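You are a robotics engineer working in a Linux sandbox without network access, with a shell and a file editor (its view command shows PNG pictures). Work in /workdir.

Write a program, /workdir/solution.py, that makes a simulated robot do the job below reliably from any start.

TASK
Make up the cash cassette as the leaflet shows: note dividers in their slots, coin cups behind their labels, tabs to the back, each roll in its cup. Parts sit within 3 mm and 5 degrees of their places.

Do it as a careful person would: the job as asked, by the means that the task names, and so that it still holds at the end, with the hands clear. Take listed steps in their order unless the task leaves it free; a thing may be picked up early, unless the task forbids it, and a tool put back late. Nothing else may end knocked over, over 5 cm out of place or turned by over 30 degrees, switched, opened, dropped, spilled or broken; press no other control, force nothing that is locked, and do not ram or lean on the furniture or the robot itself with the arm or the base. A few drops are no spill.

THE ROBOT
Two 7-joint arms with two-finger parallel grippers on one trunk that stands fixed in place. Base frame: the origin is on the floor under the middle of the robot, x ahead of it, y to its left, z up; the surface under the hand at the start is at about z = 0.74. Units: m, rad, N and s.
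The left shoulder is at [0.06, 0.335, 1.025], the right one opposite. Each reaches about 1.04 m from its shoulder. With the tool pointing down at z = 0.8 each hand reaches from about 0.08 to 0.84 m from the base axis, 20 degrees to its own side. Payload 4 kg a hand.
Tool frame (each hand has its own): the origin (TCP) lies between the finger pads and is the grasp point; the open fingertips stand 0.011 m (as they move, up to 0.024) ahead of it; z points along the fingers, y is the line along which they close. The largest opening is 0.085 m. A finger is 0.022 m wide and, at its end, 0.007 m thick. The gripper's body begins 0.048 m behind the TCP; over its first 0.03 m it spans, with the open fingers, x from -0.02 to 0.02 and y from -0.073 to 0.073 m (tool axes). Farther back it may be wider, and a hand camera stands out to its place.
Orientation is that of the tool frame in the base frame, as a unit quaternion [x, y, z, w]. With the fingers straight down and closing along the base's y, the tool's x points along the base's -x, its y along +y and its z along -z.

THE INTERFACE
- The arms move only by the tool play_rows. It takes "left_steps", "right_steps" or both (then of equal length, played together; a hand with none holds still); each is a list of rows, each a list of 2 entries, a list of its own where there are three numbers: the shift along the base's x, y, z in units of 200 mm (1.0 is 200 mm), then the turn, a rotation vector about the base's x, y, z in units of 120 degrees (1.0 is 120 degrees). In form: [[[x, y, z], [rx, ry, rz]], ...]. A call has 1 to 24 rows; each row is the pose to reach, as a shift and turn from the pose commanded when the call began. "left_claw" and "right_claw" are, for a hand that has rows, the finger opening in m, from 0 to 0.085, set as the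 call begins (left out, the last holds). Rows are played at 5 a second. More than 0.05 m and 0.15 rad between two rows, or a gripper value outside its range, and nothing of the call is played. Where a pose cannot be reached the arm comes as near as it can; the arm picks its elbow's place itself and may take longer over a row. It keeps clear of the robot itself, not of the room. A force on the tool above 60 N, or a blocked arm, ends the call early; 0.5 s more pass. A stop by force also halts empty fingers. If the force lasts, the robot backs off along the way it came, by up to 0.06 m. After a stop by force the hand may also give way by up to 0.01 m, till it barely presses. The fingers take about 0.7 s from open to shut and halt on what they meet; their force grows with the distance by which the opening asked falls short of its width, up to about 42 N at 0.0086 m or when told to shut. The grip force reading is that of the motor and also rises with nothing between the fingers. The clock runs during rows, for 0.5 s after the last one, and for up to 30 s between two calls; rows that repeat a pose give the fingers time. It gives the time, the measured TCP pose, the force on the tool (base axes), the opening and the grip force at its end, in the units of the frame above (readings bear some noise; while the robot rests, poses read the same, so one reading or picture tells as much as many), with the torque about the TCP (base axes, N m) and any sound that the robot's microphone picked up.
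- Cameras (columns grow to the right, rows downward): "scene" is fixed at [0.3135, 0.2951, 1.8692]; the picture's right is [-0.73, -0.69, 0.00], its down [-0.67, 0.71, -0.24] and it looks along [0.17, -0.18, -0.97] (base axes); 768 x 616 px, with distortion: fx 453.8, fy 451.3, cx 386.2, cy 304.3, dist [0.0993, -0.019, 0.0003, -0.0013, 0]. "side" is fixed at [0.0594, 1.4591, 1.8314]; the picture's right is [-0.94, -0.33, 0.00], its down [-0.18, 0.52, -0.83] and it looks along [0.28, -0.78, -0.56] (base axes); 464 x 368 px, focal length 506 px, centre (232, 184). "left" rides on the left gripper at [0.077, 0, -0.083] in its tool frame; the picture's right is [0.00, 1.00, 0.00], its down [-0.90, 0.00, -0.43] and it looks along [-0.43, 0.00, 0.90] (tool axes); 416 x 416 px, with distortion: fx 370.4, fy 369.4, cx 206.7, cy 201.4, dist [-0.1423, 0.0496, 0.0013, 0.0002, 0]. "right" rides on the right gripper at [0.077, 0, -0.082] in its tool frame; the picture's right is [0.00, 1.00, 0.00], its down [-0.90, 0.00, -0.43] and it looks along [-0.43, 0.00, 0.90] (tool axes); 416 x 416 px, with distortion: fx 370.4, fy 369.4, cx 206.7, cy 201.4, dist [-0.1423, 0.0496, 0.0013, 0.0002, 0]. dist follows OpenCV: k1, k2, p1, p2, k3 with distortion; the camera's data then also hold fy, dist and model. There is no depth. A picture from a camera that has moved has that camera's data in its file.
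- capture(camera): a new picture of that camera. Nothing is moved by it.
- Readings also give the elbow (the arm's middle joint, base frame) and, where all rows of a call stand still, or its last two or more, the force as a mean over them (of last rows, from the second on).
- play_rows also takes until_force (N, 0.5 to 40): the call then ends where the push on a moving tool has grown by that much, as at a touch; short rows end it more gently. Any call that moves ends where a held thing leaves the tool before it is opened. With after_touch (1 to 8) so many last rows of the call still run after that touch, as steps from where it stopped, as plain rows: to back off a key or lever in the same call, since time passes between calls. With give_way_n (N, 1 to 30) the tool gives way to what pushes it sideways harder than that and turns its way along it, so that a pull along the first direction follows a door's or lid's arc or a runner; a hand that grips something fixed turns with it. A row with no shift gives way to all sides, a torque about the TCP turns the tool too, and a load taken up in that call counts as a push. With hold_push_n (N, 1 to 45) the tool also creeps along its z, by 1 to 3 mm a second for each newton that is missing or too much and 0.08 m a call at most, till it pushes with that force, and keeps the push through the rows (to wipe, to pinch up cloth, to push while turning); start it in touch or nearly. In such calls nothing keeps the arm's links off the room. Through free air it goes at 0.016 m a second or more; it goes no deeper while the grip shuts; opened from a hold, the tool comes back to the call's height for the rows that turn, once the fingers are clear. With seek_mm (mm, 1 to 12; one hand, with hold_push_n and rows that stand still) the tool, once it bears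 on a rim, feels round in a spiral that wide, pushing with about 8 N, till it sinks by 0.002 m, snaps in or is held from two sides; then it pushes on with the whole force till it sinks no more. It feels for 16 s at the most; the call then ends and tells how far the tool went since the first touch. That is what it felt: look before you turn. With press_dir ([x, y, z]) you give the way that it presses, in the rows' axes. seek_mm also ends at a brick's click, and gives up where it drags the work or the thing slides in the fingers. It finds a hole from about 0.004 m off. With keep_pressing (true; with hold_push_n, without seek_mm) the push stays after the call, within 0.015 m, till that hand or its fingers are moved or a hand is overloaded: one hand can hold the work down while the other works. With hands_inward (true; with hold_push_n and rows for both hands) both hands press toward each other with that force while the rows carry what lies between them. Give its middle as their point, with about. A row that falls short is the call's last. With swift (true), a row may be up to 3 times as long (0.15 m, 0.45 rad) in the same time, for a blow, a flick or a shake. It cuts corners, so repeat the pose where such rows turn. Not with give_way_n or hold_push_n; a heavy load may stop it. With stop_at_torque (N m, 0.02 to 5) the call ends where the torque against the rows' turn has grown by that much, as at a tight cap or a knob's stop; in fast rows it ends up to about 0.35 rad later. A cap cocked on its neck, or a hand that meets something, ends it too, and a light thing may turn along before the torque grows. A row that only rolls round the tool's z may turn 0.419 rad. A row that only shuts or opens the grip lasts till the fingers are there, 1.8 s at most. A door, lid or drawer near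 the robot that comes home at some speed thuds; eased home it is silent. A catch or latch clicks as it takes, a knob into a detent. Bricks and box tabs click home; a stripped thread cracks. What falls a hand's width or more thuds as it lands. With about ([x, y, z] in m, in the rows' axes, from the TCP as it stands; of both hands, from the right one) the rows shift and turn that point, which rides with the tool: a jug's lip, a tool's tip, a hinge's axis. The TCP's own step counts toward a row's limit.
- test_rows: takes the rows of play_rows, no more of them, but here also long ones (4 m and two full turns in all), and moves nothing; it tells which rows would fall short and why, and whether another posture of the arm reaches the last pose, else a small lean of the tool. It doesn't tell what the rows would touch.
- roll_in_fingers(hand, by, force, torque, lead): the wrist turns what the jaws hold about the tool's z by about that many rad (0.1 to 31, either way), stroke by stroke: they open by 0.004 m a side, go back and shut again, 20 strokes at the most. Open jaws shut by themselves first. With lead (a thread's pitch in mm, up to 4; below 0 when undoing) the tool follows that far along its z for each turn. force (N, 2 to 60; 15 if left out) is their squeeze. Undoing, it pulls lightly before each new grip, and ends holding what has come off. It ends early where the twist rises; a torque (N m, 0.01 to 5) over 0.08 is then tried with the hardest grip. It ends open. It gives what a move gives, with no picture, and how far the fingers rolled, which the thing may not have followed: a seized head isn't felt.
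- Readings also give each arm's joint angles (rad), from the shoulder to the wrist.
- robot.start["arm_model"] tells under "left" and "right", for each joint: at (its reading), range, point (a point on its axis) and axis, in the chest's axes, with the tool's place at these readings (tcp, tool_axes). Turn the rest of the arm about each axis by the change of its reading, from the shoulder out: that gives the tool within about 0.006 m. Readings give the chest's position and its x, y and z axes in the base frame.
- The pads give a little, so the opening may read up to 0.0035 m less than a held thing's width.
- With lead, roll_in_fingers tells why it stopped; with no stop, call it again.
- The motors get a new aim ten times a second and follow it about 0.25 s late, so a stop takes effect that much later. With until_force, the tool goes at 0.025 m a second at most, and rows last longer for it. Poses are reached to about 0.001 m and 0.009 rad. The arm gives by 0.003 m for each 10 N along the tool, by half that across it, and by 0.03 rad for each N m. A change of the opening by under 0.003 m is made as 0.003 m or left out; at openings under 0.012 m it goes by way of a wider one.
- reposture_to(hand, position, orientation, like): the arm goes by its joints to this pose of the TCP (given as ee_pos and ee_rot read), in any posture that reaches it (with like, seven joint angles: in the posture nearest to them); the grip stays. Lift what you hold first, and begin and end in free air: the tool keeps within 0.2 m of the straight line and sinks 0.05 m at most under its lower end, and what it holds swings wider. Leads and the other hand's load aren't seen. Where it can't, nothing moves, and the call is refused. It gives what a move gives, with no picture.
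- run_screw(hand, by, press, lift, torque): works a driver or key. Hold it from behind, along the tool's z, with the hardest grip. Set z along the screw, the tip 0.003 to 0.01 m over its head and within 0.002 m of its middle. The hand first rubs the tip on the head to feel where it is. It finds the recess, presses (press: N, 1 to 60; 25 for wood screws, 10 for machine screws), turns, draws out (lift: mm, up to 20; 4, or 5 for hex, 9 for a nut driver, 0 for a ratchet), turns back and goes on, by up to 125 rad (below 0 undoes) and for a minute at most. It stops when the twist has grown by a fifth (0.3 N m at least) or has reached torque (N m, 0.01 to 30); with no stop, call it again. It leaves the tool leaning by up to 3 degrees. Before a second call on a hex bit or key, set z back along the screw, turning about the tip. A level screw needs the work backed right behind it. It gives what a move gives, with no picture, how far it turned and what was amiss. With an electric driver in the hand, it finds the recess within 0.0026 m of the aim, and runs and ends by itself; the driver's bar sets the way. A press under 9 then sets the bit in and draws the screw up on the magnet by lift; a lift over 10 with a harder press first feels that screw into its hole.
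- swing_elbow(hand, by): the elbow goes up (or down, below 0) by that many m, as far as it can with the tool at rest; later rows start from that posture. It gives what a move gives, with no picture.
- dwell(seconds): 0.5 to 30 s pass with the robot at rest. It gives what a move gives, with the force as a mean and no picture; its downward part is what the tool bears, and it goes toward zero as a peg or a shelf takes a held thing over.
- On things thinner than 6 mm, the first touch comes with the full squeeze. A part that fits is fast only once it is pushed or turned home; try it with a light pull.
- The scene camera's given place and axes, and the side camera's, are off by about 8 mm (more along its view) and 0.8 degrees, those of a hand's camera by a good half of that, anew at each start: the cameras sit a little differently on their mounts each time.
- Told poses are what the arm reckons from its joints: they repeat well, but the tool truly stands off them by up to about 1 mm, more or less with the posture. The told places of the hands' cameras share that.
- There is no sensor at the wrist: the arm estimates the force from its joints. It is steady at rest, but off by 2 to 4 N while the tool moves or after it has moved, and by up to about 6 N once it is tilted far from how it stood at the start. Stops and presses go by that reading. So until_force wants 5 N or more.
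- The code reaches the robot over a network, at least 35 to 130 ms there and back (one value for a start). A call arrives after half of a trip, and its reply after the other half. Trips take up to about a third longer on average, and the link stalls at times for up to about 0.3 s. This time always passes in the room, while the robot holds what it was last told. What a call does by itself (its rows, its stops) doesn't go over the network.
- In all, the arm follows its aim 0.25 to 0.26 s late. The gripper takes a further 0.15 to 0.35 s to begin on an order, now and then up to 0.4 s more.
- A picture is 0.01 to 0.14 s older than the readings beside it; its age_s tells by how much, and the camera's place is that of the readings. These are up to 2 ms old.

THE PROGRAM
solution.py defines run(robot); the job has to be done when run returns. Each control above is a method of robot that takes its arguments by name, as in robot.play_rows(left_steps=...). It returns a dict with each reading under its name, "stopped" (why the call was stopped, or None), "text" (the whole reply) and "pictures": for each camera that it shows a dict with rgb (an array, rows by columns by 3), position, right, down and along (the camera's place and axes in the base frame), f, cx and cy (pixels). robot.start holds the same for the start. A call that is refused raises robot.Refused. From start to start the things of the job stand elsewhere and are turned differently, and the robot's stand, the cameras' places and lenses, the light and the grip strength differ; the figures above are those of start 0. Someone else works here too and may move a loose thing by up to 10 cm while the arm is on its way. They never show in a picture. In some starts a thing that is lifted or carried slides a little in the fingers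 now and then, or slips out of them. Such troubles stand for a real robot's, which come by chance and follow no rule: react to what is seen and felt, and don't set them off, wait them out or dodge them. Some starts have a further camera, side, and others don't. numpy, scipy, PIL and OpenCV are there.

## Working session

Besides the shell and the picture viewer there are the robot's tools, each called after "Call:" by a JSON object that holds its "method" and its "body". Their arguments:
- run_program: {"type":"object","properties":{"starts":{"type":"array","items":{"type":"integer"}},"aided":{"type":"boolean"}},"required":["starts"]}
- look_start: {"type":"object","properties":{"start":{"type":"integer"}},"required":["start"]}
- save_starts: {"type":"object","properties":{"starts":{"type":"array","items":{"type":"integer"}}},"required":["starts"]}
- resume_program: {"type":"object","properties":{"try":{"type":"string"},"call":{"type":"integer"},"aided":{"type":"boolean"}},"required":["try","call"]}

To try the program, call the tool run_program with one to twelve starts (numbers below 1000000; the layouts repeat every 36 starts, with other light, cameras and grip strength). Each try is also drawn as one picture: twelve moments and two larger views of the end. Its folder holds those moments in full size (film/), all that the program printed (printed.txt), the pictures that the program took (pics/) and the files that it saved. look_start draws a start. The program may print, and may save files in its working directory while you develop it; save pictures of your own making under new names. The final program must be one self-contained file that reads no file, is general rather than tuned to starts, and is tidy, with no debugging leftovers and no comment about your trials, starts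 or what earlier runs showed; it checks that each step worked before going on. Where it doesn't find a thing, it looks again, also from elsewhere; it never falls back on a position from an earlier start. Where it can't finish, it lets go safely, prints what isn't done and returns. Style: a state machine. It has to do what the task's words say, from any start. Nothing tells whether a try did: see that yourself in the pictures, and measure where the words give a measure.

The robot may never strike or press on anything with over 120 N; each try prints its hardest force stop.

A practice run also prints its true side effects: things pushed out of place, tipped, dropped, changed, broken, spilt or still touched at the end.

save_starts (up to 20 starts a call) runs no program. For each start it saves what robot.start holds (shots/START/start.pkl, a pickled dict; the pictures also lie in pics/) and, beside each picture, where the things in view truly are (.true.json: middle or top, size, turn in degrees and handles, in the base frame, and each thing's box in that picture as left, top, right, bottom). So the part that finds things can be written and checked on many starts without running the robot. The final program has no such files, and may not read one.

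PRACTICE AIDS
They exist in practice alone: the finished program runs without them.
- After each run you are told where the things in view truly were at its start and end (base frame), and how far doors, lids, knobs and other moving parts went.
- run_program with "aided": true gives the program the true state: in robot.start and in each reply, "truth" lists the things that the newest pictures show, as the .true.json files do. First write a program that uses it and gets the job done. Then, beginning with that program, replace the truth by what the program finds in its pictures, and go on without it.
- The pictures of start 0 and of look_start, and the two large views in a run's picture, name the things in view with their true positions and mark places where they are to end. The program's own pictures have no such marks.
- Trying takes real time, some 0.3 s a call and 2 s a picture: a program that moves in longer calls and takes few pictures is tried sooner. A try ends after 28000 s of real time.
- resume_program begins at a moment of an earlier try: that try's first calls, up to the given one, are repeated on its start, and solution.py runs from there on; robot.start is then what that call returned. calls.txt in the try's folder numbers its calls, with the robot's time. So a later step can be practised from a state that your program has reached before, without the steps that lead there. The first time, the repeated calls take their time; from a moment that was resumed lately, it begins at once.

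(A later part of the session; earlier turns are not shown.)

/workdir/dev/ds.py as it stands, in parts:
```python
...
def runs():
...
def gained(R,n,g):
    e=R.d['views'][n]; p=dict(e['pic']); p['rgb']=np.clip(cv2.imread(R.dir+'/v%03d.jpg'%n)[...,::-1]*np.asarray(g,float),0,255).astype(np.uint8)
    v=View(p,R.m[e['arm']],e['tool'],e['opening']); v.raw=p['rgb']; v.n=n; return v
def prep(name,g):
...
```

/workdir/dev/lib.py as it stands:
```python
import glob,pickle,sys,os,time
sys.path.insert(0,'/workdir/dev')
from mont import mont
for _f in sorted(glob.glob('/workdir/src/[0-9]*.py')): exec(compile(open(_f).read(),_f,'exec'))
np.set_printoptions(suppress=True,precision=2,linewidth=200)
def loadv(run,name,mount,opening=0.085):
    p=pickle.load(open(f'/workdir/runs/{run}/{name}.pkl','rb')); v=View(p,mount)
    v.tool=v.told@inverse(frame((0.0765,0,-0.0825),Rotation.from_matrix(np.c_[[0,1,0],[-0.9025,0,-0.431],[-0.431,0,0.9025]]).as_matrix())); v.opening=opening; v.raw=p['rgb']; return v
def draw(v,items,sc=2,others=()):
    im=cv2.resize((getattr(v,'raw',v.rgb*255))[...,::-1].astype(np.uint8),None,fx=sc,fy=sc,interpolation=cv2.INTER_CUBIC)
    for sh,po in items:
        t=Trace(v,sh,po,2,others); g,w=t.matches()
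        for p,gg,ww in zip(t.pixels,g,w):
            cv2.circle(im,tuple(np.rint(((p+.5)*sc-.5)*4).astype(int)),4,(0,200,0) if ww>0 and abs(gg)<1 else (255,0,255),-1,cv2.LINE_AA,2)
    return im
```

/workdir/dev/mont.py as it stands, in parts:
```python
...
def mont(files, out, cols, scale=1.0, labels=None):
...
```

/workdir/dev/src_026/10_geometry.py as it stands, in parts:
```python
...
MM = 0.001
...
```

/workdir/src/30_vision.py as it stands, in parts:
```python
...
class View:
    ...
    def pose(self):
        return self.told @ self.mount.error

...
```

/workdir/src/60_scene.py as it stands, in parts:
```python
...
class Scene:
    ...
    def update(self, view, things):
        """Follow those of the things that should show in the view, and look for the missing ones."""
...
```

```bash
cd /workdir && cat src/60*; cat dev/ds.py dev/rs.py dev/rv.py
```

```text
# ---------------------------------------------------------------- what is known of the table

TABLE_TOP = np.array([box(-2000, 2000, -2000, 2000, -100, 0)])
WORKPLACE = np.array([box(-200, 400, -800, 800, -100, 300)])
MAT_CELL = np.array([box(-55, 55, -26, 26, 0, 10), box(-24, 24, -10.3, 10.3, 10, 13)])
ON_MAT = 9.7 * MM
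SNUG = np.array([2 * MM, 2 * MM, 1.5 * MM, 0.4 * DEG, 0.4 * DEG, 0.4 * DEG])
NUDGE = np.array([5 * MM, 5 * MM, 0, 0, 0, 1.5 * DEG])
WHOLE_BAYS = [shift(y=bays * 44 * MM) for bays in both_ways(1, 2, 3, 4)]  # so shifted, it looks much the same


def on_table(pose):
    return shift(*pose[:2, 3], TABLE) @ turn(z=heading(pose))


def loaded_rack(slots):
    return Solid([*RACK.boxes, *(carry(slot, DIVIDER.boxes[0]) for slot in slots)])


class Scene:
    def __init__(self, cassette, bays):
        self.cassette = self.middle = cassette
        dividers = [Divider(name, cassette @ shift(SLOT_MIDDLE * MM, y * MM, (FLOOR + 24) * MM))
                    for name, y in zip(("right", "middle", "left"), SLOT_SIDES[::-1])]
        cups = [Cup(coin, cassette @ shift(BAY_MIDDLE * MM, BAY_SIDES[bay] * MM, FLOOR * MM))
                for coin, bay in enumerate(bays)]
        self.things = dividers + cups + [Roll(coin, cup) for coin, cup in enumerate(cups)]
        self.racked = dict(zip(dividers, RACK_SLOTS))
        self.rack = self.rack_home = None
        self.mat = []
        self.plain = 0.5  # the share of the cassette's edges that has to agree with a picture
        self.leaflet = LEAFLET * (2, 1.5, 1), self._leaflet_at(0.17, 0, 0)  # till it is found, all the room it may take

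    def _leaflet_at(self, ahead, aside, angle):
        return self.middle @ shift(ahead, aside) @ turn(z=angle) @ turn(y=LEAFLET_LEAN)

    def find_leaflet(self, views):
        """Find it by its pattern of dark drawings; True where that is clear."""
        pattern = np.vstack([DRAWINGS, PAPER])
        is_paper = np.arange(len(pattern)) >= len(DRAWINGS)

        def mismatch(place, coarse=False):
            points, total = carry(self._leaflet_at(*place), pattern), 0
            for view in views:
                pixels = view.project(points)
                seen = ((pixels > 0) & (pixels < view.size)).all(1) if coarse else view.shows(points)
                if seen.mean() > 0.4:
                    total -= np.corrcoef(view.colours(pixels[seen]).min(1), is_paper[seen])[0, 1]
            return np.nan_to_num(total) / len(views)

        places = itertools.product(np.arange(0.17, 0.36, 0.015), np.arange(-0.24, 0.25, 0.015), np.arange(-30, 31, 6) * DEG)
        rough = min(places, key=lambda place: mismatch(place, True))
        best = minimize(mismatch, rough, method="Nelder-Mead",
                        options={"initial_simplex": rough + np.eye(4, 3) * (0.01, 0.01, 3 * DEG)})
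        if best.fun < -0.85:
            self.leaflet = LEAFLET, self._leaflet_at(*best.x)
        return best.fun < -0.85

    def parts(self, *without):
        """The shapes that may hide something, with their poses."""
        parts = [(thing.shape, thing.pose) for thing in self.things
                 if thing.pose is not None and not (thing.stray and thing.missing) and thing not in without]
        if self.rack is not None and RACK not in without:
            parts.append((RACK, self.rack))
        return parts if CASSETTE in without else parts + [(CASSETTE, self.cassette)]

    def bulk(self, *without, leaflet=True):
        """All that a hand has to keep clear of."""
        return Bulk([(shape.boxes, pose) for shape, pose in self.parts(*without)]
                    + [(MAT_CELL, pose) for pose in self.mat]
                    + [(TABLE_TOP, self.middle)] + [self.leaflet] * leaflet)

    def _sight_cassette(self, views, span=NUDGE):
        return locate(views, CASSETTE, on_table(self.cassette), span, self.parts(CASSETTE), SNUG, 2)

    def move_cassette(self, pose):
        change, self.cassette = pose @ inverse(self.cassette), pose
        for thing in self.things:
            thing.seat = change @ thing.seat
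            if thing.seated:
                thing.pose = change @ thing.pose

    def confirm_cassette(self, views):
        """Correct its pose by views that may show it; False where they show that it isn't there."""
        fit = self._sight_cassette(views)
        if fit.quality > 0.6 and fit.share > 0.2:
            self.move_cassette(fit.pose)
        return fit.quality > self.plain - 0.1 or fit.share < 0.2

    def seek_cassette(self, views):
        """Find it, with all that sits in it, wherever it is in views of the whole; True where it has been moved."""
        known, fits = self.cassette, []
        for pose in [known, *(fit.pose for view in views for fit in cassette_sightings(view))]:
            self.move_cassette(pose)
            fits.append(self._sight_cassette(views))
        best = max(fits, key=lambda fit: fit.quality * (fit.share > 0.15))
        moved = best.quality > max(fits[0].quality + 0.15, 0.55)
        self.move_cassette(best.pose if moved else known)
        return moved

    def follow_cassette(self, close, wide):
        """Find the cassette in a wide view, then more exactly in a close one; the wide one is shifted to agree."""
        usual = np.median(wide.mount.offsets[-7:], 0)
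        wide.told = frame(usual) @ wide.told
        rough = self._sight_cassette([wide])
        if rough.quality < self.plain:
            return False
        self.move_cassette(rough.pose)
        fine = self._sight_cassette([close], NUDGE / 2)
        if fine.quality > 0.5 and near(fine.pose, rough.pose, 4 * MM, 1.2 * DEG):
            self.move_cassette(fine.pose)
            wide.told = fine.pose @ inverse(rough.pose) @ wide.told
            wide.mount.offsets.append(usual + (fine.pose - rough.pose)[:3, 3])
        return True

    def update(self, view, things):
        """Follow those of the things that should show in the view, and look for the missing ones."""
        if any(thing in self.racked for thing in things):
            self.follow_rack(view)
        things = [thing for thing in things if thing not in self.racked and not thing.stray]
        for thing in things:
            if thing.pose is not None and view.shows(carry(thing.pose, thing.shape.core)).all():
                fit = thing.fit([view], thing.rivals(thing.pose), FLAT * 0.6, self.parts(thing))
                thing.missing = fit.quality < thing.sure - 0.08 or thing.tint([view], fit.pose) < 0.25
                if not thing.missing:
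                    thing.pose = fit.pose
        sightings = [(merit, thing, pose) for thing in things if thing.missing
                     for merit, pose in self._sightings(view, thing)]
        for _, thing, pose in sorted(sightings, key=lambda sighting: -sighting[0]):
            if thing.missing and self._is_vacant(thing, pose):
                if isinstance(thing, Roll) and thing.pose is None:
                    self.mat.append(on_table(pose))
                thing.pose, thing.missing = pose, False

    def _sightings(self, view, thing):
        stance = raised(thing.stance, TABLE + ON_MAT * isinstance(thing, Roll) - thing.foot(thing.stance))
        known = [(other.shape, other.pose) for other in self.things if not other.missing]
        for pose in candidates(view, thing.shape, thing.colour, stance, 5, thing.turns, known):
            fit = thing.fit([view], thing.rivals(pose), FLAT * 0.7, known)
            tint = thing.tint([view], fit.pose)
            if fit.quality > thing.sure and fit.share > 0.7 and tint > 0.3 and thing.is_laid_out(view, fit.pose):
                yield fit.quality * (0.5 + tint), fit.pose

    def survey(self, views, wanted):
        """From views of one spot, see how the wanted thing and all others there lie; gives those things."""
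        if self.rack is not None:
            fit = self._sight_rack(views, self.rack)
            if fit.quality > 0.6 and fit.share > 0.4:
                self.move_rack(fit.pose)
        things = [wanted] + [thing for thing in self.things if thing is not wanted and thing not in self.racked
                             and thing.pose is not None and thing.is_in_view(views)]
        for thing in things:
            self._examine(views, thing)
        return things

    def _examine(self, views, thing):
        fit = self._follow(views, thing)
        if fit.quality < (0.9 if thing.stray else thing.sure):
            fit = max([fit, *self._discover(views, thing)], key=lambda fit: fit.quality + fit.share / 6)
        missing = fit.quality < (0.7 if thing.missing else 0.5)
        if missing and not thing.stray and self._may_be_hidden(thing):
            return
        thing.missing = missing
        upset = (thing.missing or thing.stray or thing.seated
                 or not any(near(twin, thing.pose, 3 * MM, 4 * DEG) for twin in thing.twins(fit.pose)))
        if upset and not thing.missing:
            thing.pose = thing.twins(fit.pose)[0]
        thing.seated = thing.is_home()
        thing.stray = upset and not thing.seated
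        if thing.stray and not thing.missing:
            self.settle(thing)

    def settle(self, thing):
        """What seems to lie nearly flat on the table or the cassette's floor does so; nothing sinks into them."""
        floors = Bulk([(TABLE_TOP, self.middle), (CASSETTE_FLOOR[None], self.cassette)])
        upward = max((*thing.pose[:3, :3].T, *-thing.pose[:3, :3].T), key=UP.dot)
        middle = frame(thing.middle(thing.pose))
        level = middle @ turn(*np.cross(upward, UP)) @ inverse(middle) @ thing.pose
        if upward[2] > np.cos(8 * DEG) and floors.room(thing.shape.boxes, level) < 3.2 * MM:
            thing.pose = level
        thing.pose = raised(thing.pose, -floors.room(thing.shape.boxes, thing.pose, enough=0.0))

    def _follow(self, views, thing):
        if thing.pose is None:
            return Fit(None)
        fit = self._polish(views, thing, (thing.variants if thing.stray else thing.rivals)(thing.pose))
        return fit if self._is_likely(views, thing, fit, 0.4) else Fit(None)

    def _polish(self, views, thing, poses):
        """The best fit near the poses; where the fingers have shut on nothing, only a very good one counts."""
        fit = thing.proven(views, thing.fit(views, poses, FREE * 0.3, self.parts(thing), 3), self.parts(thing))
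        doubts = sum(np.linalg.norm(thing.middle(fit.pose) - spot) < 10 * MM for spot in thing.blanks)
        return replace(fit, quality=max(fit.quality, 0) ** (1 + min(doubts, 2)))

    def _discover(self, views, thing):
        others = self.parts(thing)
        guesses = ranked_guesses(views, thing.shape, thing.colour, thing.guesses(views), thing.coloured * 4 / 3)
        poses = (pose for pose in guesses if self._is_vacant(thing, pose))
        seats = [other.seat for other in self.things if type(other) is type(thing) and not other.seated]
        fits = [thing.fit(views, [pose], FREE * 0.4, others) for pose in distinct(poses, 30, 8 * MM, 14 * DEG)]
        fits += [thing.fit(views, [seat], thing.play, others, 1, SNUG / 2) for seat in seats]
        fits = sorted((fit for fit in fits if self._is_likely(views, thing, fit)), key=lambda fit: -fit.quality)
        fits = [self._polish(views, thing, [pose]) for fit in fits[:3] for pose in thing.variants(fit.pose)]
        return [fit for fit in fits if fit.quality > 0.7 and self._is_likely(views, thing, fit)
                and thing.has_own_print(views, fit.pose, others)]

    def _is_likely(self, views, thing, fit, strictness=1.0):
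        """Whether enough of it shows, in its colour, resting on something, and where nothing else is."""
        fixed = Bulk([(CASSETTE.boxes, self.cassette), (TABLE_TOP, self.middle), self.leaflet]
                     + [(other.shape.boxes, other.pose) for other in self.things
                        if other.seated and other is not thing and not isinstance(other, Roll)])
        return (fit.share > 0.45 * strictness and thing.tint(views, fit.pose) > thing.coloured * strictness
                and self.bulk(thing, leaflet=False).room(thing.shape.boxes, fit.pose) < 7 * MM
                and fixed.room(thing.shape.boxes, fit.pose) > -7 * MM and self._is_vacant(thing, fit.pose))

    def is_covered(self, thing, pose):
        """Whether a stray thing lies over that place."""
        return any(Bulk([(other.shape.boxes, other.pose)]).room(thing.shape.boxes, pose, UP * 0.1) < MM
                   for other in self.things if other.stray and not other.missing and other is not thing)

    def _may_be_hidden(self, thing):
        return self.is_covered(thing, thing.pose) or any(other.stray and other.missing for other in self.things)

    def is_on_table(self, pose, margin=0.0):
        return inside([carry(inverse(self.middle), pose[:3, 3])], WORKPLACE, -margin)[0]

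    def _is_vacant(self, thing, pose):
        """Whether the place is on the table and not taken; a roll may lie in a cup."""
        return self.is_on_table(pose) and not any(
            inside(carry(inverse(other.pose) @ pose, thing.shape.core), other.shape.body[None], MM).mean() > 0.35
            for other in self.things
            if not other.missing and other is not thing and {type(thing), type(other)} != {Cup, Roll})

    def move_rack(self, pose):
        self.rack = pose
        self.rack_home = pose if self.rack_home is None else self.rack_home
        for divider, slot in self.racked.items():
            divider.pose = pose @ slot

    def _sight_rack(self, views, pose):
        """The rack with its dividers; as those may lean or glare, its own edges count for half."""
        others, slots = self.parts(RACK, *self.racked), self.racked.values()
        fit = locate(views, loaded_rack(slots), pose, FLAT, others)
        bare = refine(views, RACK, fit.pose, SNUG / 2, others + [(DIVIDER, fit.pose @ slot) for slot in slots])
        return replace(fit, quality=(fit.quality + bare.quality) / 2)

    def follow_rack(self, view):
        """Find the rack where it was, or else anywhere in the view."""
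        fits = [] if self.rack is None else [self._sight_rack([view], self.rack)]
        if not fits or fits[0].quality < 0.72:
            fits += [self._sight_rack([view], pose) for pose in candidates(
                view, loaded_rack(self.racked.values()), DARK, shift(z=TABLE) @ HALF_TURN, 5, 18,
                self.parts(RACK, *self.racked))]
        fits = [fit for fit in fits if fit.share > 0.7 and fit.quality > 0.6]
        for divider in self.racked:
            divider.missing = not fits
        if fits:
            self.move_rack(max(fits, key=lambda fit: fit.quality).pose)


def cassette_sightings(view):
    span = np.array([15 * MM, 15 * MM, 15 * MM, 0, 0, 6 * DEG])
    fits = [locate([view], CASSETTE, pose, span, slack=FREE)
            for pose in candidates(view, CASSETTE, DARK, shift(z=TABLE), 3, 36, tile=140)]
    if fits:
        best = max(fits, key=lambda fit: fit.quality)
        fits += [locate([view], CASSETTE, best.pose @ slip, span / 2, slack=FREE) for slip in WHOLE_BAYS]
    return fits


def find_cassette(view):
    fits = [fit for fit in cassette_sightings(view) if fit.quality > 0.55 and fit.share > 0.4]
    return max(fits, key=lambda fit: fit.quality).pose if fits else None


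def white_of(view, cassette):
    """The colour of white: its cast from the cassette's grey floor, its brightness from the table."""
    floor = carry(cassette, lattice(box(0, 100, -160, 160, FLOOR, FLOOR), (9, 15, 1)))
    grey = np.median(view.colours(view.project(floor)), 0)
    return (grey * np.percentile((view.rgb / grey).max(2), 90)).astype(np.float32)


def read_labels(views, cassette):
    """For each coin its bay. The labels have the cups' colours; of the two pale ones, 1 ct has dark print."""
    costs = []
    for label in LABELS:
        points = carry(cassette, lattice(label, (9, 21, 1)))
        paper = np.abs(np.arange(len(points)) % 21 - 10) > 8
        view = max(views, key=lambda view: view.shows(points).mean() - apart(view.pose, cassette)[0] / 10)
        rgb = view.colours(view.project(points)) / view.mount.white
        hue, saturation, _ = cv2.cvtColor(rgb.mean(0)[None, None], cv2.COLOR_RGB2HSV)[0, 0]
        ink = rgb.mean(1).reshape(9, 21)[2:7, 4:17].mean() / rgb[paper].mean() - 1
        costs.append([saturation * 5 + ink, saturation * 5 - ink]
                     + [abs(wrap(hue - np.mean(hues), 360)) / 30 * min(saturation * 5, 1) for hues in HUES])
    return linear_sum_assignment(np.transpose(costs))[1]
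from fs import *
from multiprocessing import Pool
def runs():
    best={}
    for run in sorted(glob.glob('../runs/0*')):
        if int(run.split('/')[-1][:3])<14: continue
        try:
            R=Run(run.split('/')[-1])
            if R.d.get('setup'): best[int(run.split('start')[1])]=run.split('/')[-1]
        except Exception as e: pass
    return [v for k,v in sorted(best.items())]
def gained(R,n,g):
    e=R.d['views'][n]; p=dict(e['pic']); p['rgb']=np.clip(cv2.imread(R.dir+'/v%03d.jpg'%n)[...,::-1]*np.asarray(g,float),0,255).astype(np.uint8)
    v=View(p,R.m[e['arm']],e['tool'],e['opening']); v.raw=p['rgb']; v.n=n; return v
def prep(name,g):
    R=Run(name); sc=setup(R); first={}
    for h in('left','right'):
        n=[k for k,v in R.d['views'].items() if v['arm']==h and k>2]
        R.m[h].white=white_of(gained(R,n[0],g),sc.cassette)
        spot=carry(sc.middle,(*SEARCH_SPOTS[h][0],.02)); first[h]=next(k for k in n[6:] if np.linalg.norm(R.view(k).project(spot)-208)<25)
    if name=='029_start355':
        a,b=sc.things[15],sc.things[17]; a.pose=b.pose.copy(); a.pose[:3,3]=(.6425,-.4142,.761); b.pose=shift(.0105,.0495)@b.pose
    return R,sc,first
# re-run recorded surveys with the present code: rs.py part nparts run...
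from fs import *
k,n=int(sys.argv[1]),int(sys.argv[2]); C=[]
for pat in sys.argv[3:]:
    for run in sorted(glob.glob('../runs/%s'%pat.split(':')[0])):
        R=Run(run.split('/')[-1])
        for d in R.d['drops'] or []:
            if d['before']['flags'][d['name']][1] and (':' not in pat or str(d['views'][0]) in pat.split(':')[1:]): C.append((R,d))
for R,d in C[k::n]:
    sc,t,V=case(R,d['views'][0]); a=d['after']; sc.move_cassette(a['cassette']); sc._examine(V,t)
    old=a['poses'][t.name]; om=a['flags'][t.name][0]
    same=om==t.missing and (om or np.linalg.norm(t.middle(old)-t.middle(t.pose))<2*MM)
    print('same' if same else 'DIFF',R.dir.split('/')[-1],d['views'][0],t.name,'old','missing' if om else '%.1f'%err(t,V,old),'new','missing' if t.missing else '%.1f'%err(t,V,t.pose),flush=True)
from lib import *
class Run:
    def __init__(s,name):
        s.dir=glob.glob(f'/workdir/runs/{name}')[0]; s.d=pickle.load(open(s.dir+'/data.pkl','rb')); s.m={}
        for h,(e,w) in s.d['mounts'].items(): m=Mount(); m.error,m.white=e,w; s.m[h]=m
        s.cas=s.d['cassette']
    def view(s,n,told=None,covers=None):
        e=s.d['views'][n]; p=dict(e['pic']); p['rgb']=cv2.imread(s.dir+'/v%03d.jpg'%n)[...,::-1]
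        v=View(p,s.m[e['arm']],e['tool'],e['opening']); v.raw=p['rgb']; v.n=n; v.truth=e['truth']; v.tool=e['tool']; v.opening=e['opening']
        if told is not None: v.told,v.covers=told,covers
        return v
    def scene(s,f):
        sc=Scene(f.get('cassette',s.cas),range(8)); sc.rack=f['rack']
        for t in sc.things: t.pose=f['poses'][t.name]; t.missing=t.pose is None
        return sc
    def fit(s,n):
        f=[f for f in s.d['fits'] if n in [v[0] for v in f['views']]]
        if not f: return None
        f=f[-1]; sc=s.scene(f); t=[t for t in sc.things if t.name==f['name']][0]
        return f,sc,t,[s.view(*v) for v in f['views']]
if __name__=='__main__':
    R=Run(sys.argv[1]); cols,scale=int(sys.argv[2]),float(sys.argv[3]); ims=[]
    for a in sys.argv[4:]:
        n=int(a.rstrip('r')); x=None if a.endswith('r') else R.fit(n)
        if x: f,sc,t,V=x; ims.append(draw([v for v in V if v.n==n][0],[(t.shape,f['pose'])],scale,sc.parts(t)))
        else: ims.append(draw(R.view(n),[],scale))
    mont(ims,'/workdir/view/a.png',cols,1,labels=sys.argv[4:])
```

```bash
cd /workdir && cat dev/fs.py dev/lib.py; sed -n 1,200p src/80_job.py
```

```text
from rv import *
NM=dict(zip(COINS,['one cent','two cent','five cent','ten cent','twenty cent','fifty cent','one euro','two euro']))
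class FA(Arm):
    def __init__(s,n): s.name=n; s.side=1 if n=='left' else -1
A={n:FA(n) for n in('left','right')}
def gs(p):
    if not p: return 'NONE'
    g=p.grasp; return 'c%.1f %s w%.0f tip%s z%s'%(p.cost,p.arm.name[0],g.width/MM,np.rint(carry(g.pose,(0,0,tip_reach(g.width)))/MM).astype(int),np.round(g.pose[:3,2],1))+(' => '+gs(p.relay) if p.relay else '')
def case(R,n,when='before'):
    d=[d for d in R.d['drops'] if d['views'][0]==n][0]; e=d[when]
    sc=Scene(e['cassette'],range(8)); sc.middle=e['middle']; sc.rack=sc.rack_home=e['rack']; sc.mat=e['mat']
    from sim import LF; sc.leaflet=e.get('leaflet') or (LEAFLET,sc._leaflet_at(*np.array(LF[int(R.dir.split('start')[1])%36])*(MM,MM,DEG)))
    for x in sc.things: x.pose=e['poses'][x.name]; x.missing,x.stray,x.seated=e['flags'][x.name]
    sc.racked={x:p for x,p in sc.racked.items() if x.name in e['racked']}
    return sc,[t for t in sc.things if t.name==d['name']][0],[R.view(n) for n in d['views']]
def setup(R):
    e=R.d['setup']; sc=Scene(e['cassette'],range(8)); sc.middle=e['middle']; sc.rack=sc.rack_home=e['rack']; sc.mat=e['mat']; sc.leaflet=e['leaflet']
    for x in sc.things: x.pose=e['poses'][x.name]; x.missing,x.stray,x.seated=e['flags'][x.name]
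    return sc
def latest(pat='0*'):
    best={}
    for run in sorted(glob.glob('../runs/'+pat)):
        try:
            R=Run(run.split('/')[-1])
            if R.d['views'] and R.d['views'][1]['truth']: best[int(run.split('start')[1])]=R
        except Exception as e: pass
    return sorted(best.items())
def truth(t,V):
    n='note divider' if isinstance(t,Divider) else NM[t.name.rsplit(' ',1)[0]]+' '+t.name.rsplit(' ',1)[1]
    return [x for x in V[-1].truth or [] if x['name']==n]
def err(t,V,pose):
    return min([np.linalg.norm(t.middle(pose)-x['centre'])/MM for x in truth(t,V)] or [-1])
if __name__=='__main__':
    ims=[];L=[]
    for a in sys.argv[4:]:
        s,n,ks=(a+':012').split(':')[:3]; R=Run(sys.argv[1]+'_start'+s); sc,t,V=case(R,int(n),'after')
        for k in ks: ims.append(draw(V[int(k)],[] if t.missing else [(t.shape,t.pose)],1,sc.parts(t))); L.append(a)
    mont(ims,'/workdir/view/a.png',int(sys.argv[2]),float(sys.argv[3]),L)
import glob,pickle,sys,os,time
sys.path.insert(0,'/workdir/dev')
from mont import mont
for _f in sorted(glob.glob('/workdir/src/[0-9]*.py')): exec(compile(open(_f).read(),_f,'exec'))
np.set_printoptions(suppress=True,precision=2,linewidth=200)
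def loadv(run,name,mount,opening=0.085):
    p=pickle.load(open(f'/workdir/runs/{run}/{name}.pkl','rb')); v=View(p,mount)
    v.tool=v.told@inverse(frame((0.0765,0,-0.0825),Rotation.from_matrix(np.c_[[0,1,0],[-0.9025,0,-0.431],[-0.431,0,0.9025]]).as_matrix())); v.opening=opening; v.raw=p['rgb']; return v
def draw(v,items,sc=2,others=()):
    im=cv2.resize((getattr(v,'raw',v.rgb*255))[...,::-1].astype(np.uint8),None,fx=sc,fy=sc,interpolation=cv2.INTER_CUBIC)
    for sh,po in items:
        t=Trace(v,sh,po,2,others); g,w=t.matches()
        for p,gg,ww in zip(t.pixels,g,w):
            cv2.circle(im,tuple(np.rint(((p+.5)*sc-.5)*4).astype(int)),4,(0,200,0) if ww>0 and abs(gg)<1 else (255,0,255),-1,cv2.LINE_AA,2)
    return im


# ---------------------------------------------------------------- the state machine

class State(Enum):
    SET_UP = auto()
    CHOOSE = auto()
    FIND = auto()
    HUNT = auto()
    PLAN = auto()
    PULL_RACK = auto()
    DRAG = auto()
    GRASP = auto()
    CARRY = auto()
    HAND_OVER = auto()
    ALIGN = auto()
    LOWER = auto()
    SET_DOWN = auto()
    CHECK = auto()
    SEEK_CASSETTE = auto()
    REVIEW = auto()
    RETURN_RACK = auto()
    INSPECT = auto()
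    FINISH = auto()
    DONE = auto()


MOST_TRIES = 16
SIDESTEPS = np.array([0, 0, 0.7, -0.7, 1.4, -1.4]) * MM  # for each attempt at a seat
CASSETTE_SPOTS = [(0.58, 0.0), (0.5, 0.15), (0.5, -0.15), (0.66, 0.0)]
CALIBRATION_VIEWS = [  # x and y of the spot on the cassette, distance, spin, pitch
    (-0.08, 0.06, 0.28, 70, 0), (-0.08, 0.06, 0.26, 0, 0), (-0.08, 0.06, 0.28, -100, 0),
    (-0.08, -0.06, 0.22, 0, 30), (0.04, 0.06, 0.26, 0, 30)]
SEARCH_SPOTS = {"left": [(0.0, 0.36), (0.12, 0.36), (-0.08, 0.5), (0.1, 0.55), (-0.08, 0.25), (0.0, 0.05)],
                "right": [(-0.04, -0.32), (0.17, -0.31), (-0.06, -0.47), (0.12, -0.48), (0.05, -0.22), (0.0, -0.05)]}


class Job:
    def __init__(self, robot):
        readings = dict(robot.start)
        self.robot = robot
        self.arms = {name: Arm(robot, name, readings) for name in ("left", "right")}
        self.arm = self.arms["right"]
        self.scene = self.thing = self.plan = self.shove = self.drag = None
        self.views = []               # in which the thing was last found
        self.grip = None              # the tool's pose in the frame of the thing that it holds
        self.mishap = False           # a load has slid or fallen, and may have upset what is seated
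        self.blocked = self.inspections = self.pushes = 0

    def run(self):
        state = State.SET_UP
        while state is not State.DONE:
            state = getattr(self, "on_" + state.name.lower())()

    # ------------------------------------------------------------ moving and looking

    def other(self, arm):
        return self.arms["left" if arm.name == "right" else "right"]

    def travel(self, arm, goal, height=CLEAR_HEIGHT, **options):
        """Go up, across and down, round the front of the leaflet."""
        start, end = at_least(arm.pose, height), at_least(goal, height)
        return arm.move(start, *(round_leaflet(arm, self.scene, start, end) if self.scene else []), end, goal, **options)

    def park(self, arm):
        if apart(arm.pose, arm.rest)[0] > 0.02:
            self.travel(arm, arm.rest)
        if arm.is_twisted():
            arm.straighten(arm.rest)

    def use(self, arm):
        self.park(self.other(arm))
        self.arm = arm

    def look_at(self, arm, target, distance, slant=(0, 5), spin=0):
        """A picture from about that far, the line of sight turned from plumb by so many degrees about x and y."""
        bulk = Bulk([self.scene.leaflet, (hand_boxes(WIDE), self.other(arm).pose)])
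        options = [(abs(aside) / 15 + abs(ahead) / 25 + abs(more) / 60 + farther / 0.05,
                    arm.viewpoint(target, distance + farther, turn(*np.add(slant, (aside, -ahead)) * DEG)
                                  @ attitude((spin + more) * DEG, PLUMB)))
                   for aside, ahead, more, farther in itertools.product(
                       (0, 10, -10), range(-20, 41, 10), (0, 30, -30), (0, 0.05, 0.12))]
        poses = [pose for _, pose in sorted(options, key=lambda option: option[0] + arm.strain(option[1]))]
        pose = next((pose for pose in poses if bulk.room(
            hand_boxes(WIDE), raised(pose, -0.03), UP * 0.09, enough=0.02) > 0.015), poses[0])
        if not near(arm.pose, pose, 0.01, 3 * DEG):
            self.travel(arm, pose, claw=WIDE)
        view = arm.look()
        view.cover(hand_boxes(self.other(arm).opening), self.other(arm).pose)
        return view

    def survey(self, thing, spot, distance=0.27):
        """Look at a spot from three sides, for the thing and whatever else lies there."""
        aside = spot[1] - self.scene.middle[1, 3]
        self.use(self.other(self.arm) if aside * self.arm.side < -0.12 else self.arm)
        self.views = [self.look_at(self.arm, np.r_[spot[:2], TABLE + 0.025], distance, slant)
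                      for slant in ((-21, 12), (0, -20), (21, 12))]
        if not self.scene.confirm_cassette(self.views):
            self.seek_cassette(self.arm)
        return self.scene.survey(self.views, thing)

    def seek_cassette(self, arm):
        """Look at the whole cassette; True where it has been moved."""
        moved = self.scene.seek_cassette([self.look_at(arm, carry(self.scene.cassette, (0, y, 0.02)), 0.46)
                                          for y in both_ways(0.06)])
        self.mishap |= moved
        return moved

    def look_over(self):
        """Look once more at all that has been seated; True where it all still is."""
        seated = unseen = [thing for thing in self.scene.things if thing.seated]
        while unseen:
            group = [thing.seat[:3, 3] for thing in unseen if apart(thing.seat, unseen[0].seat)[0] < 0.135]
            seen = self.survey(unseen[0], np.mean(group, 0), 0.29)
            unseen = [thing for thing in unseen if thing not in seen]
        self.mishap = False
        return all(thing.seated for thing in seated)

    def search(self, arm, things, distance=0.43):
        """Look over the table from one spot after another until none of the things is missing."""
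        for x, y in SEARCH_SPOTS[arm.name]:
            if any(thing.missing for thing in things):
                self.use(arm)
                self.scene.update(self.look_at(arm, carry(self.scene.middle, (x, y, 0.02)), distance), things)

    def calibrate_camera(self, arm):
        """Find the cassette, and by views of it how the hand's camera sits; gives its pose and its labels."""
        for x, y in CASSETTE_SPOTS:
            self.travel(arm, arm.viewpoint(np.array([x, y, TABLE + 0.02]), 0.46, attitude(0, PLUMB)), claw=WIDE)
            views = [arm.look()]
            cassette = find_cassette(views[0])
            if cassette is None:
                continue
            cassette = on_table(cassette)
            for x, y, distance, spin, pitch in CALIBRATION_VIEWS:
                spot = carry(cassette, (x, y * arm.side, 0.02))
                self.travel(arm, arm.viewpoint(spot, distance, attitude(spin * DEG * arm.side, pitch * DEG)))
                views.append(arm.look())
            span = np.array([20 * MM, 20 * MM, 10 * MM, 0, 0, 1.5 * DEG])
            fits = [locate([view], CASSETTE, cassette, span, slack=FREE) for view in views]
            for _ in range(2):
                cassette = calibrate(views, [fit.pose for fit in fits])
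                fits = [refine([view], CASSETTE, cassette, FREE) for view in views]
            qualities = [refine(views, CASSETTE, cassette @ slip, SNUG / 10).quality for slip in [np.eye(4), *WHOLE_BAYS]]
            if qualities[0] > max(0.55, *qualities[1:]):
                arm.mount.white = white_of(views[0], cassette)
                return cassette, read_labels(views, cassette)
            arm.mount = Mount()
        return None, None

    def look_for_leaflet(self, arm):
        for sides, slant in (((0.1, -0.02), 45), ((0.2, 0.1), 35), ((-0.02, -0.14), 35)):
            if self.scene.find_leaflet([self.look_at(arm, carry(self.scene.middle, (0.34, y, 0.17)), 0.52, (0, -slant))
                                        for y in sides]):
                return

    def look_at_seat(self, aside=0):
        """A picture from the working hand, and one from the side; none where the cassette isn't in its place."""
        helper = self.other(self.arm)
        side = self.look_at(helper, np.r_[self.thing.seat[:2, 3], TABLE + 0.065], 0.31 + 0.07 * aside,
                            (-47 * helper.side, -15 * aside), 90 * helper.side)
        views = [self.arm.look(), side]
        return views if self.scene.follow_cassette(*views) else []

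    # ------------------------------------------------------------ holding

    def holds(self, plan=None):
        plan = plan or self.plan
        return max(plan.grasp.width - 5 * MM, 0.8 * MM) < plan.arm.opening < plan.grasp.width + 3 * MM

    def measure_grip(self, views, looseness=1):
        """See where the thing sits in the fingers; it slides in the plane of the pads, and mostly downward."""
        thing, across = self.thing, np.abs(self.grip[:3, 1]) > 0.7
        span = np.r_[10 * MM * ~across, 10 * DEG * across]
        play = np.r_[1.5 * MM * across, 0.8 * DEG * ~across] * looseness
        thing.pose = self.arm.pose @ inverse(self.grip)
        poses = [thing.pose @ turn(x=skew * DEG) for skew in (both_ways(0, 8, 16, 24) if self.plan.grasp.grope else [0])]
        others = self.scene.parts(thing)
        fit = thing.proven(views, thing.fit(views, poses, span, others, 3, play), others)
        if fit.quality < 0.7:
            taken = self.arm.pose @ inverse(self.plan.grasp.pose)
            searches = [([raised(taken, -sag * MM)], span) for sag in (0, 12, 24)]
            searches.append(([raised(pose, -10 * MM) for pose in poses], span * 2.5))
            far = max((thing.proven(views, thing.fit(views, *where, others, 5, play), others) for where in searches),
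                      key=lambda fit: fit.quality + fit.share / 6)
            fit = far if far.quality > max(fit.quality + 0.05, 0.65) else fit
        self.mishap |= fit.quality < 0.5 or not near(fit.pose, thing.pose, 8 * MM, 8 * DEG)
        if fit.quality > 0.5:
            thing.pose, self.grip = fit.pose, inverse(fit.pose) @ self.arm.pose
        return fit.quality > 0.5

    def let_go(self, back=UP * 0.02):
        self.arm.set_fingers(self.plan.grasp.opening)
        clear = frame(back) @ self.arm.pose
        self.arm.move(clear, at_least(clear, CLEAR_HEIGHT + 0.02), pace=STEADY)

    # ------------------------------------------------------------ the states

    def on_set_up(self):
        for arm in self.arms.values():
```

```bash
cd /workdir && sed -n 200,510p src/80_job.py; cat > dev/gt.py <<'EOF'
from ds import *
def job(a):
    name,g=a
    try: R,sc,first=prep(name,g)
    except StopIteration: return name,g,['noview']
    ref={t.name:t.pose for t in sc.things}; out=[]
    for t in sc.things[3:]: t.pose=None; t.missing=True
    sc.mat=[]
    for h,things in (('right',sc.things[11:]),)+((('left',sc.things[3:11]),) if 'cups' in sys.argv else ()):
        sc.update(gained(R,first[h],g),things)
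        for t in things:
            if ref[t.name] is None: continue
            if t.missing: out.append('-'+t.name)
            else:
                e=np.linalg.norm(t.pose[:3,3]-ref[t.name][:3,3])/MM
                if e>5: out.append('WRONG %s %.0f'%(t.name,e))
    return name,g,out
if __name__=='__main__':
    G=[float(x) for x in sys.argv[1].split(',')]; N=runs(); bad={g:[0,0] for g in G}
    with Pool(2) as P:
        for name,g,out in P.imap(job,[(n,g) for g in G for n in N]):
            if out: print(name,g,out,flush=True); bad[g][any('WRONG' in o for o in out)]+=1
    print(len(N),bad)
EOF
cd dev; time OMP_NUM_THREADS=1 timeout 570 python3 gt.py 1,1.15,1.3
```

```text
        for arm in self.arms.values():
            arm.straighten(arm.rest)
        for arm in self.arms.values():
            self.use(arm)
            cassette, bays = self.calibrate_camera(arm)
            if cassette is None:
                return State.FINISH
            if not self.scene:
                self.scene = Scene(cassette, bays)
                self.look_for_leaflet(arm)
            arm.offset = (self.scene.middle - cassette)[:3, 3]
            self.search(arm, [thing for thing in self.scene.things if thing.hand == arm.name])
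        return State.CHOOSE

    def on_choose(self):
        """Take the things in the leaflet's order; one that can't be got at waits for the others of its kind."""
        last = self.thing
        if isinstance(last, Roll) and last.seated and last.centrings < 3 and np.linalg.norm(last.way_to_middle()) > 2.3 * MM:
            last.centrings += 1
            self.drag = plan_centring(self.arms[last.hand], last, self.scene.bulk(last))
            return State.DRAG if self.drag else State.CHOOSE
        undone = [thing for thing in self.scene.things if not thing.seated]
        if not undone or any(thing.tries >= MOST_TRIES for thing in undone):
            return State.RETURN_RACK
        if self.mishap and last.seated:
            return State.REVIEW
        self.thing = min((thing for thing in undone if type(thing) is type(undone[0])), key=lambda thing: thing.postponed)
        self.thing.tries += 1
        return State.HUNT if self.thing.stray else State.FIND

    def on_find(self):
        """Look for a thing that is expected to rest as it was laid out."""
        scene, thing, arm = self.scene, self.thing, self.arms[self.thing.hand]
        for distance in (0.43, 0.43, 0.33):
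            self.search(arm, [thing], distance)
            if not thing.missing:
                self.use(arm)
                self.views = [self.look_at(arm, thing.middle(thing.pose), 0.24)]
                scene.update(self.views[0], [other for other in scene.things if not other.seated
                                             and (other.pose is None or apart(other.pose, thing.pose)[0] < 0.2)])
            if not thing.missing:
                return State.PLAN
        return State.HUNT

    def on_hunt(self):
        """Look for a thing that may lie anyhow: where it was last seen, round there, then everywhere."""
        scene, thing = self.scene, self.thing
        scene.racked.pop(thing, None)
        thing.stray = True
        spots = [carry(scene.middle, (x, y, 0)) for x, y in itertools.product((-0.07, 0.07, 0.2), np.arange(-4, 5) * 0.15)]
        looks = [(spot, 0.3) for spot in spots]
        if thing.pose is not None:
            last = thing.middle(thing.pose)
            looks = [(last, 0.27), (last, 0.36)] + sorted(looks, key=lambda look: np.linalg.norm(look[0] - last))
        for spot, distance in looks:
            self.survey(thing, spot, distance)
            if not thing.missing and (distance > 0.27 or np.linalg.norm((thing.middle(thing.pose) - spot)[:2]) > 0.06):
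                thing.missing = thing.tries < MOST_TRIES // 2  # at first, a sighting from afar earns no trust
                self.survey(thing, thing.middle(thing.pose))
            if not thing.missing:
                return State.CHOOSE if thing.seated else State.PLAN
        thing.tries += MOST_TRIES // 2
        thing.postponed += 1
        return State.CHOOSE

    def on_plan(self):
        scene, thing, arms = self.scene, self.thing, [self.arm, self.other(self.arm)]
        if not scene.is_covered(thing, thing.seat):
            planner = plan_unracking if thing in scene.racked else plan_move
            self.plan = None if thing.stray else planner(self.arm, thing, thing.pose, [*thing.grasps()], scene.bulk(thing))
            if not self.plan and thing in scene.racked:
                self.shove = plan_pull(self.arm, scene)
                if self.shove:
                    return State.PULL_RACK
            self.plan = self.plan or plan_recovery(arms, thing, scene)
            if self.plan:
                thing.pose = self.plan.pose
                return State.GRASP
            self.drag = None if thing in scene.racked else plan_freeing(arms, thing, scene)
            if self.drag:
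                return State.DRAG
        thing.postponed += 1
        return State.CHOOSE

    def drive_rack(self, shove):
        start = shove.path[0]
        self.travel(self.arm, raised(start, HOVER), claw=shove.opening)
        if self.arm.feel(raised(start, 8 * MM)):
            self.arm.feel(start, pace=CREEP)
        short = self.arm.pose[2, 3] - start[2, 3]
        if short < 4 * MM:
            self.arm.feel(*(raised(tool, short) for tool in shove.path[1:]), force=15.0)
        self.scene.move_rack(on_table(self.arm.pose @ inverse(shove.path[-1]) @ shove.end))
        back = self.arm.pose @ inverse(shove.path[1]) @ start
        self.arm.move(back, at_least(back, CLEAR_HEIGHT), pace=STEADY)
        self.scene.follow_rack(self.look_at(self.arm, self.scene.rack[:3, 3], 0.27))

    def on_pull_rack(self):
        self.drive_rack(self.shove)
        return State.CHOOSE

    def on_drag(self):
        thing, drag = self.thing, self.drag
        arm, tool = drag.arm, drag.tool
        self.use(arm)
        thing.drags.append(drag)
        if self.travel(arm, raised(tool, HOVER), CLEAR_HEIGHT + 0.06, claw=drag.opening) and arm.feel(raised(tool, 5 * MM)):
            free = arm.feel(raised(tool, -drag.grope), pace=CREEP)
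            start = raised(arm.pose, -drag.bearing) if drag.bearing else tool if free else raised(arm.pose, 0.5 * MM)
            arm.move(start, pace=CREEP)
            arm.feel(frame(drag.stroke + unit(drag.stroke) * MM) @ start, pace=CREEP, force=15.0 if drag.bearing else TOUCH)
            if not drag.bearing:
                arm.move(frame(-unit(drag.stroke) * 4 * MM) @ arm.pose, pace=CREEP)
        arm.move(raised(arm.pose, 5 * MM), at_least(arm.pose, CLEAR_HEIGHT + 0.02), pace=STEADY)
        if thing.seated:
            arm.set_fingers(WIDE)
            return State.CHECK
        thing.stray = True
        return State.CHOOSE

    def look_again(self):
        """From just above the thing, correct its pose; False where it doesn't lie as it was thought to."""
        scene, thing, last = self.scene, self.thing, self.arm.look()
        shape, poses, others, span = thing.shape, thing.rivals(thing.pose), scene.parts(thing), FLAT * 0.3
        if thing.stray:
            poses, span = [thing.pose], FREE * thing.freedom * 0.15
        if thing in scene.racked:
            shape, poses, others = RACK, [scene.rack], scene.parts(RACK)
        fits = [locate([*self.views, last], shape, pose, span, others) for pose in poses]
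        fit = max(fits, key=lambda fit: fit.quality)
        if refine([last], shape, fit.pose, SNUG / 2, others).quality < 0.45 - 0.04 * (thing.tries - 1):
            return False
        thing.pose = fit.pose @ inverse(poses[0]) @ thing.pose
        if thing.stray:
            scene.settle(thing)
        return fit is fits[0]

    def on_grasp(self):
        thing, plan = self.thing, self.plan
        arm, grasp = plan.arm, plan.grasp
        self.use(arm)
        if not self.travel(arm, frame(plan.back) @ plan.tool, CLEAR_HEIGHT + 0.06 * thing.stray, claw=grasp.opening):
            thing.misgrasps.append(plan.tool)
            return State.CHOOSE
        if not self.look_again():
            return State.CHOOSE
        tool = thing.pose @ grasp.pose
        if arm.feel(frame(plan.back * 0.8) @ tool, tool) or apart(arm.pose, tool)[0] < grasp.spare:
            if grasp.grope:
                arm.feel(tool @ shift(z=grasp.grope), pace=CREEP)
            arm.set_fingers(0.0)
            if self.holds():
                self.grip, self.blocked = inverse(thing.pose) @ arm.pose, 0
                return State.CARRY
            if arm.opening < MM:
                thing.blanks.append(thing.middle(thing.pose))
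        self.let_go(plan.back)
        thing.misgrasps.append(tool)
        thing.stray = thing.stray or len(thing.misgrasps) > 1 + (thing in self.scene.racked)
        return State.CHOOSE

    def on_carry(self):
        arm, thing, relay = self.arm, self.thing, self.plan.relay
        route = plan_route(arm, self.scene, thing, self.grip, [[relay.pose]] if relay else thing.routes(thing.seat))
        if relay:
            route.append(relay.pose @ self.grip)
        self.scene.racked.pop(thing, None)
        if arm.feel(raised(arm.pose, 0.02), force=20.0) and arm.move(*route, pace=STEADY, swift=True) and self.holds():
            return State.HAND_OVER if relay else State.ALIGN
        if self.holds():
            thing.misgrasps.append(self.plan.tool)
        return State.SET_DOWN

    def on_hand_over(self):
        giver, thing, relay = self.arm, self.thing, self.plan.relay
        taker, hover = relay.arm, shift(z=-HOVER)
        self.travel(taker, relay.tool @ hover @ hover, claw=relay.grasp.opening)
        for _ in range(5):
            views = [giver.look(), taker.look()]
            for view, arm in zip(views, (taker, giver)):
                view.cover(hand_boxes(arm.opening), arm.pose)
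            if not (self.holds() and self.measure_grip(views, 3)):
                break
            tool = thing.pose @ relay.grasp.pose
            if near(taker.pose, tool @ hover, 6 * MM, 5 * DEG) and taker.feel(tool @ hover, tool):
                taker.set_fingers(0.0)
                if self.holds(relay):
                    self.let_go((thing.pose @ inverse(self.plan.pose))[:3, :3] @ self.plan.back * 1.5)
                    self.use(taker)
                    self.plan, self.grip = relay, relay.grasp.pose
                    return State.CARRY
                taker.set_fingers(relay.grasp.opening)
            taker.move(tool @ hover, pace=STEADY)
        taker.move(taker.pose @ hover, pace=STEADY)
        self.use(giver)
        return State.SET_DOWN

    def way_in(self):
        """The tool's poses from above the seat down to where the thing is let go."""
        thing = self.thing
        height = release_height(self.scene.bulk(thing), grasping_boxes(self.plan.grasp), thing.seat @ self.grip, 0.1)
        height = np.clip(height, 0.5 * MM, thing.drop + 6 * MM)
        steps = thing.entry(self.blocked)
        return [thing.seat @ shift(y=SIDESTEPS[self.blocked]) @ step @ self.grip
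                for step in (at_least(steps[0], height + 3 * MM), *steps[1:], shift(*steps[-1][:2, 3], height))]

    def on_align(self):
        arm = self.arm
        for look in range(4):
            views = self.look_at_seat(look // 2)
            if not self.holds():
                return State.SET_DOWN
            if not views:
                continue
            seen = self.measure_grip(views)
            mouth = self.way_in()[0]
            if np.linalg.norm((mouth - arm.pose)[:2, 3]) > 0.05:
                return State.CARRY
            there = near(arm.pose, mouth, 2 * MM, 2 * DEG)
            arm.feel(at_least(arm.pose, mouth[2, 3]), at_least(mouth, arm.pose[2, 3]), mouth)
            if there and seen:
                break
        return State.LOWER if views else State.SEEK_CASSETTE

    def on_lower(self):
        arm, (mouth, *steps, last) = self.arm, self.way_in()
        if self.holds() and (not steps or (arm.feel(steps[0], pace=CREEP) and arm.move(*steps[1:], pace=CREEP))):
            arm.feel(last, pace=CREEP * 1.5)
        if not self.holds():
            return State.SET_DOWN
        if arm.pose[2, 3] < max(last[2, 3] + 3 * MM, (self.thing.seat @ self.grip)[2, 3] + 11 * MM):
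            self.let_go()
            return State.CHECK
        self.blocked += 1
        if self.blocked == len(SIDESTEPS):
            return State.SET_DOWN
        arm.move(at_least(arm.pose, mouth[2, 3] + 8 * MM), pace=SLOW)
        return State.ALIGN

    def on_set_down(self):
        """The thing has slipped out, or can't be brought farther: then it is lowered till it rests."""
        arm, thing = self.arm, self.thing
        if self.holds():
            arm.feel(raised(arm.pose, TABLE - thing.foot(arm.pose @ inverse(self.grip))))
        thing.pose = arm.pose @ inverse(self.grip)
        thing.missing = thing.stray = self.mishap = True
        self.let_go()
        return State.CHOOSE

    def on_check(self):
        thing = self.thing
        thing.pose, thing.stray, thing.seated = thing.seat, False, False
        views = self.look_at_seat() or self.look_at_seat(1)
        if not views:
            return State.SEEK_CASSETTE
        fit = thing.fit(views, thing.rivals(thing.seat), thing.play, self.scene.parts(thing), 1, SNUG / 2)
        fit = thing.proven(views, fit, self.scene.parts(thing))
        if fit.quality > 0.75 and thing.tint(views, fit.pose) > thing.coloured / 2:
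            thing.pose = fit.pose
            thing.seated = thing.is_home()
        return State.CHOOSE if thing.seated else State.HUNT

    def on_seek_cassette(self):
        """With the working hand aside, look at the whole cassette; if it hasn't moved, it only showed badly."""
        scene, arm = self.scene, self.arm
        aside = shift(y=scene.cassette[1, 3] + 0.33 * arm.side - arm.pose[1, 3])
        self.travel(arm, aside @ at_least(arm.pose, CLEAR_HEIGHT + 0.05), CLEAR_HEIGHT + 0.05, pace=STEADY)
        if not self.seek_cassette(self.other(arm)):
            scene.plain -= 0.1
        self.use(arm)
        self.thing.pose = arm.pose @ inverse(self.grip) if self.holds() else self.thing.seat
        return State.CARRY if self.holds() else State.HUNT

    def on_review(self):
        self.look_over()
        return State.CHOOSE

    def on_return_rack(self):
        scene = self.scene
        if scene.rack is None or self.pushes == 3 or rack_astray(scene, scene.rack) < 0.5:
            return State.INSPECT
        self.pushes += 1
        self.use(self.arms["right"])
        scene.follow_rack(self.look_at(self.arm, scene.rack[:3, 3], 0.27))
        shove = plan_push(self.arm, scene)
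        if shove:
            self.drive_rack(shove)
        return State.RETURN_RACK

    def on_inspect(self):
        self.inspections += 1
        return State.FINISH if self.look_over() or self.inspections == 3 else State.CHOOSE

    def on_finish(self):
        for arm in (self.arm, self.other(self.arm)):
            self.park(arm)
        undone = [thing.name for thing in self.scene.things if not thing.seated] if self.scene else ["everything"]
        print("Not done: " + ", ".join(undone) if undone else "The cassette is made up.")
        return State.DONE


def run(robot):
    Job(robot).run()
014_start30 1.0 ['WRONG 1 ct roll 124', 'WRONG 2 ct roll 182', '-20 ct roll', 'WRONG 1 euro roll 52']
017_start96 1.0 ['-1 euro roll']
021_start108 1.0 ['-20 ct roll', 'WRONG 1 euro roll 51']
021_start115 1.0 ['-1 ct roll', '-1 euro roll']
029_start355 1.0 ['-20 ct roll', 'WRONG 1 euro roll 51']
014_start26 1.15 ['WRONG 20 ct roll 66', 'WRONG 1 euro roll 51']
014_start30 1.15 ['WRONG 1 ct roll 124', 'WRONG 2 ct roll 182', '-20 ct roll', 'WRONG 1 euro roll 52']
014_start32 1.15 ['-20 ct roll', 'WRONG 1 euro roll 52']
015_start37 1.15 ['WRONG 20 ct roll 52', 'WRONG 1 euro roll 51']
015_start63 1.15 ['WRONG 20 ct roll 28', 'WRONG 1 euro roll 51']
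015_start69 1.15 ['-20 ct roll', 'WRONG 1 euro roll 52']
017_start91 1.15 ['-20 ct roll', 'WRONG 1 euro roll 52']
021_start108 1.15 ['-2 ct roll', '-20 ct roll', 'WRONG 1 euro roll 51']
021_start115 1.15 ['-1 ct roll', '-1 euro roll']
020_start249 1.15 ['-20 ct roll', 'WRONG 1 euro roll 52']
026_start297 1.15 ['-2 ct roll', '-20 ct roll', 'WRONG 1 euro roll 53']
029_start355 1.15 ['-2 ct roll', '-20 ct roll', 'WRONG 1 euro roll 47']
018_start2 1.3 ['WRONG 20 ct roll 8']
018_start9 1.3 ['-2 ct roll', '-20 ct roll']
014_start17 1.3 ['-20 ct roll', 'WRONG 1 euro roll 53']
014_start18 1.3 ['-20 ct roll', 'WRONG 1 euro roll 55']
014_start26 1.3 ['-20 ct roll', 'WRONG 1 euro roll 51']
014_start29 1.3 ['-20 ct roll', 'WRONG 1 euro roll 54']
014_start30 1.3 ['WRONG 1 ct roll 124', '-2 ct roll', '-10 ct roll', '-20 ct roll', 'WRONG 1 euro roll 52']
014_start32 1.3 ['-2 ct roll', '-20 ct roll', 'WRONG 1 euro roll 52']
015_start37 1.3 ['-20 ct roll', 'WRONG 1 euro roll 51']
015_start55 1.3 ['-20 ct roll', 'WRONG 1 euro roll 52']
015_start63 1.3 ['-20 ct roll', 'WRONG 1 euro roll 52']
015_start66 1.3 ['-20 ct roll', 'WRONG 1 euro roll 52']
015_start69 1.3 ['-2 ct roll', '-20 ct roll', 'WRONG 1 euro roll 52']
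015_start71 1.3 ['-20 ct roll', 'WRONG 1 euro roll 52']
017_start73 1.3 ['-20 ct roll', 'WRONG 1 euro roll 52']
017_start91 1.3 ['-20 ct roll', 'WRONG 1 euro roll 55']
017_start105 1.3 ['-20 ct roll', 'WRONG 1 euro roll 52']
021_start108 1.3 ['-2 ct roll', '-10 ct roll', '-20 ct roll', 'WRONG 1 euro roll 51']
021_start112 1.3 ['-20 ct roll', 'WRONG 1 euro roll 51']
021_start115 1.3 ['WRONG 1 ct roll 6']
019_start224 1.3 ['-20 ct roll', 'WRONG 1 euro roll 53']
019_start237 1.3 ['-20 ct roll', 'WRONG 1 euro roll 53']
020_start239 1.3 ['-20 ct roll', 'WRONG 1 euro roll 51']
020_start249 1.3 ['-20 ct roll', 'WRONG 1 euro roll 52']
025_start269 1.3 ['-20 ct roll', 'WRONG 1 euro roll 52']
026_start289 1.3 ['WRONG 20 ct roll 35', 'WRONG 1 euro roll 51']
026_start297 1.3 ['-2 ct roll', '-20 ct roll', 'WRONG 1 euro roll 53']
027_start319 1.3 ['-20 ct roll']
027_start321 1.3 ['-20 ct roll', 'WRONG 1 euro roll 52']
029_start331 1.3 ['-20 ct roll']
real	9m30.012s
user	0m2.003s
sys	0m0.130s
```

```bash
cd /workdir/dev && cat > t.py <<'EOF'
from ds import *
ims=[];L=[]
for name,g in (('014_start30',1),('021_start108',1),('029_start355',1),('017_start96',1),('021_start115',1),('021_start108',1.3)):
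    R,sc,first=prep(name,g); v=gained(R,first['right'],g); ims.append(draw(v,[],1.3)); L.append(name)
mont(ims,'/workdir/view/a.png',3,1,L)
EOF
OMP_NUM_THREADS=1 python3 t.py
```

```text
(no output)
```

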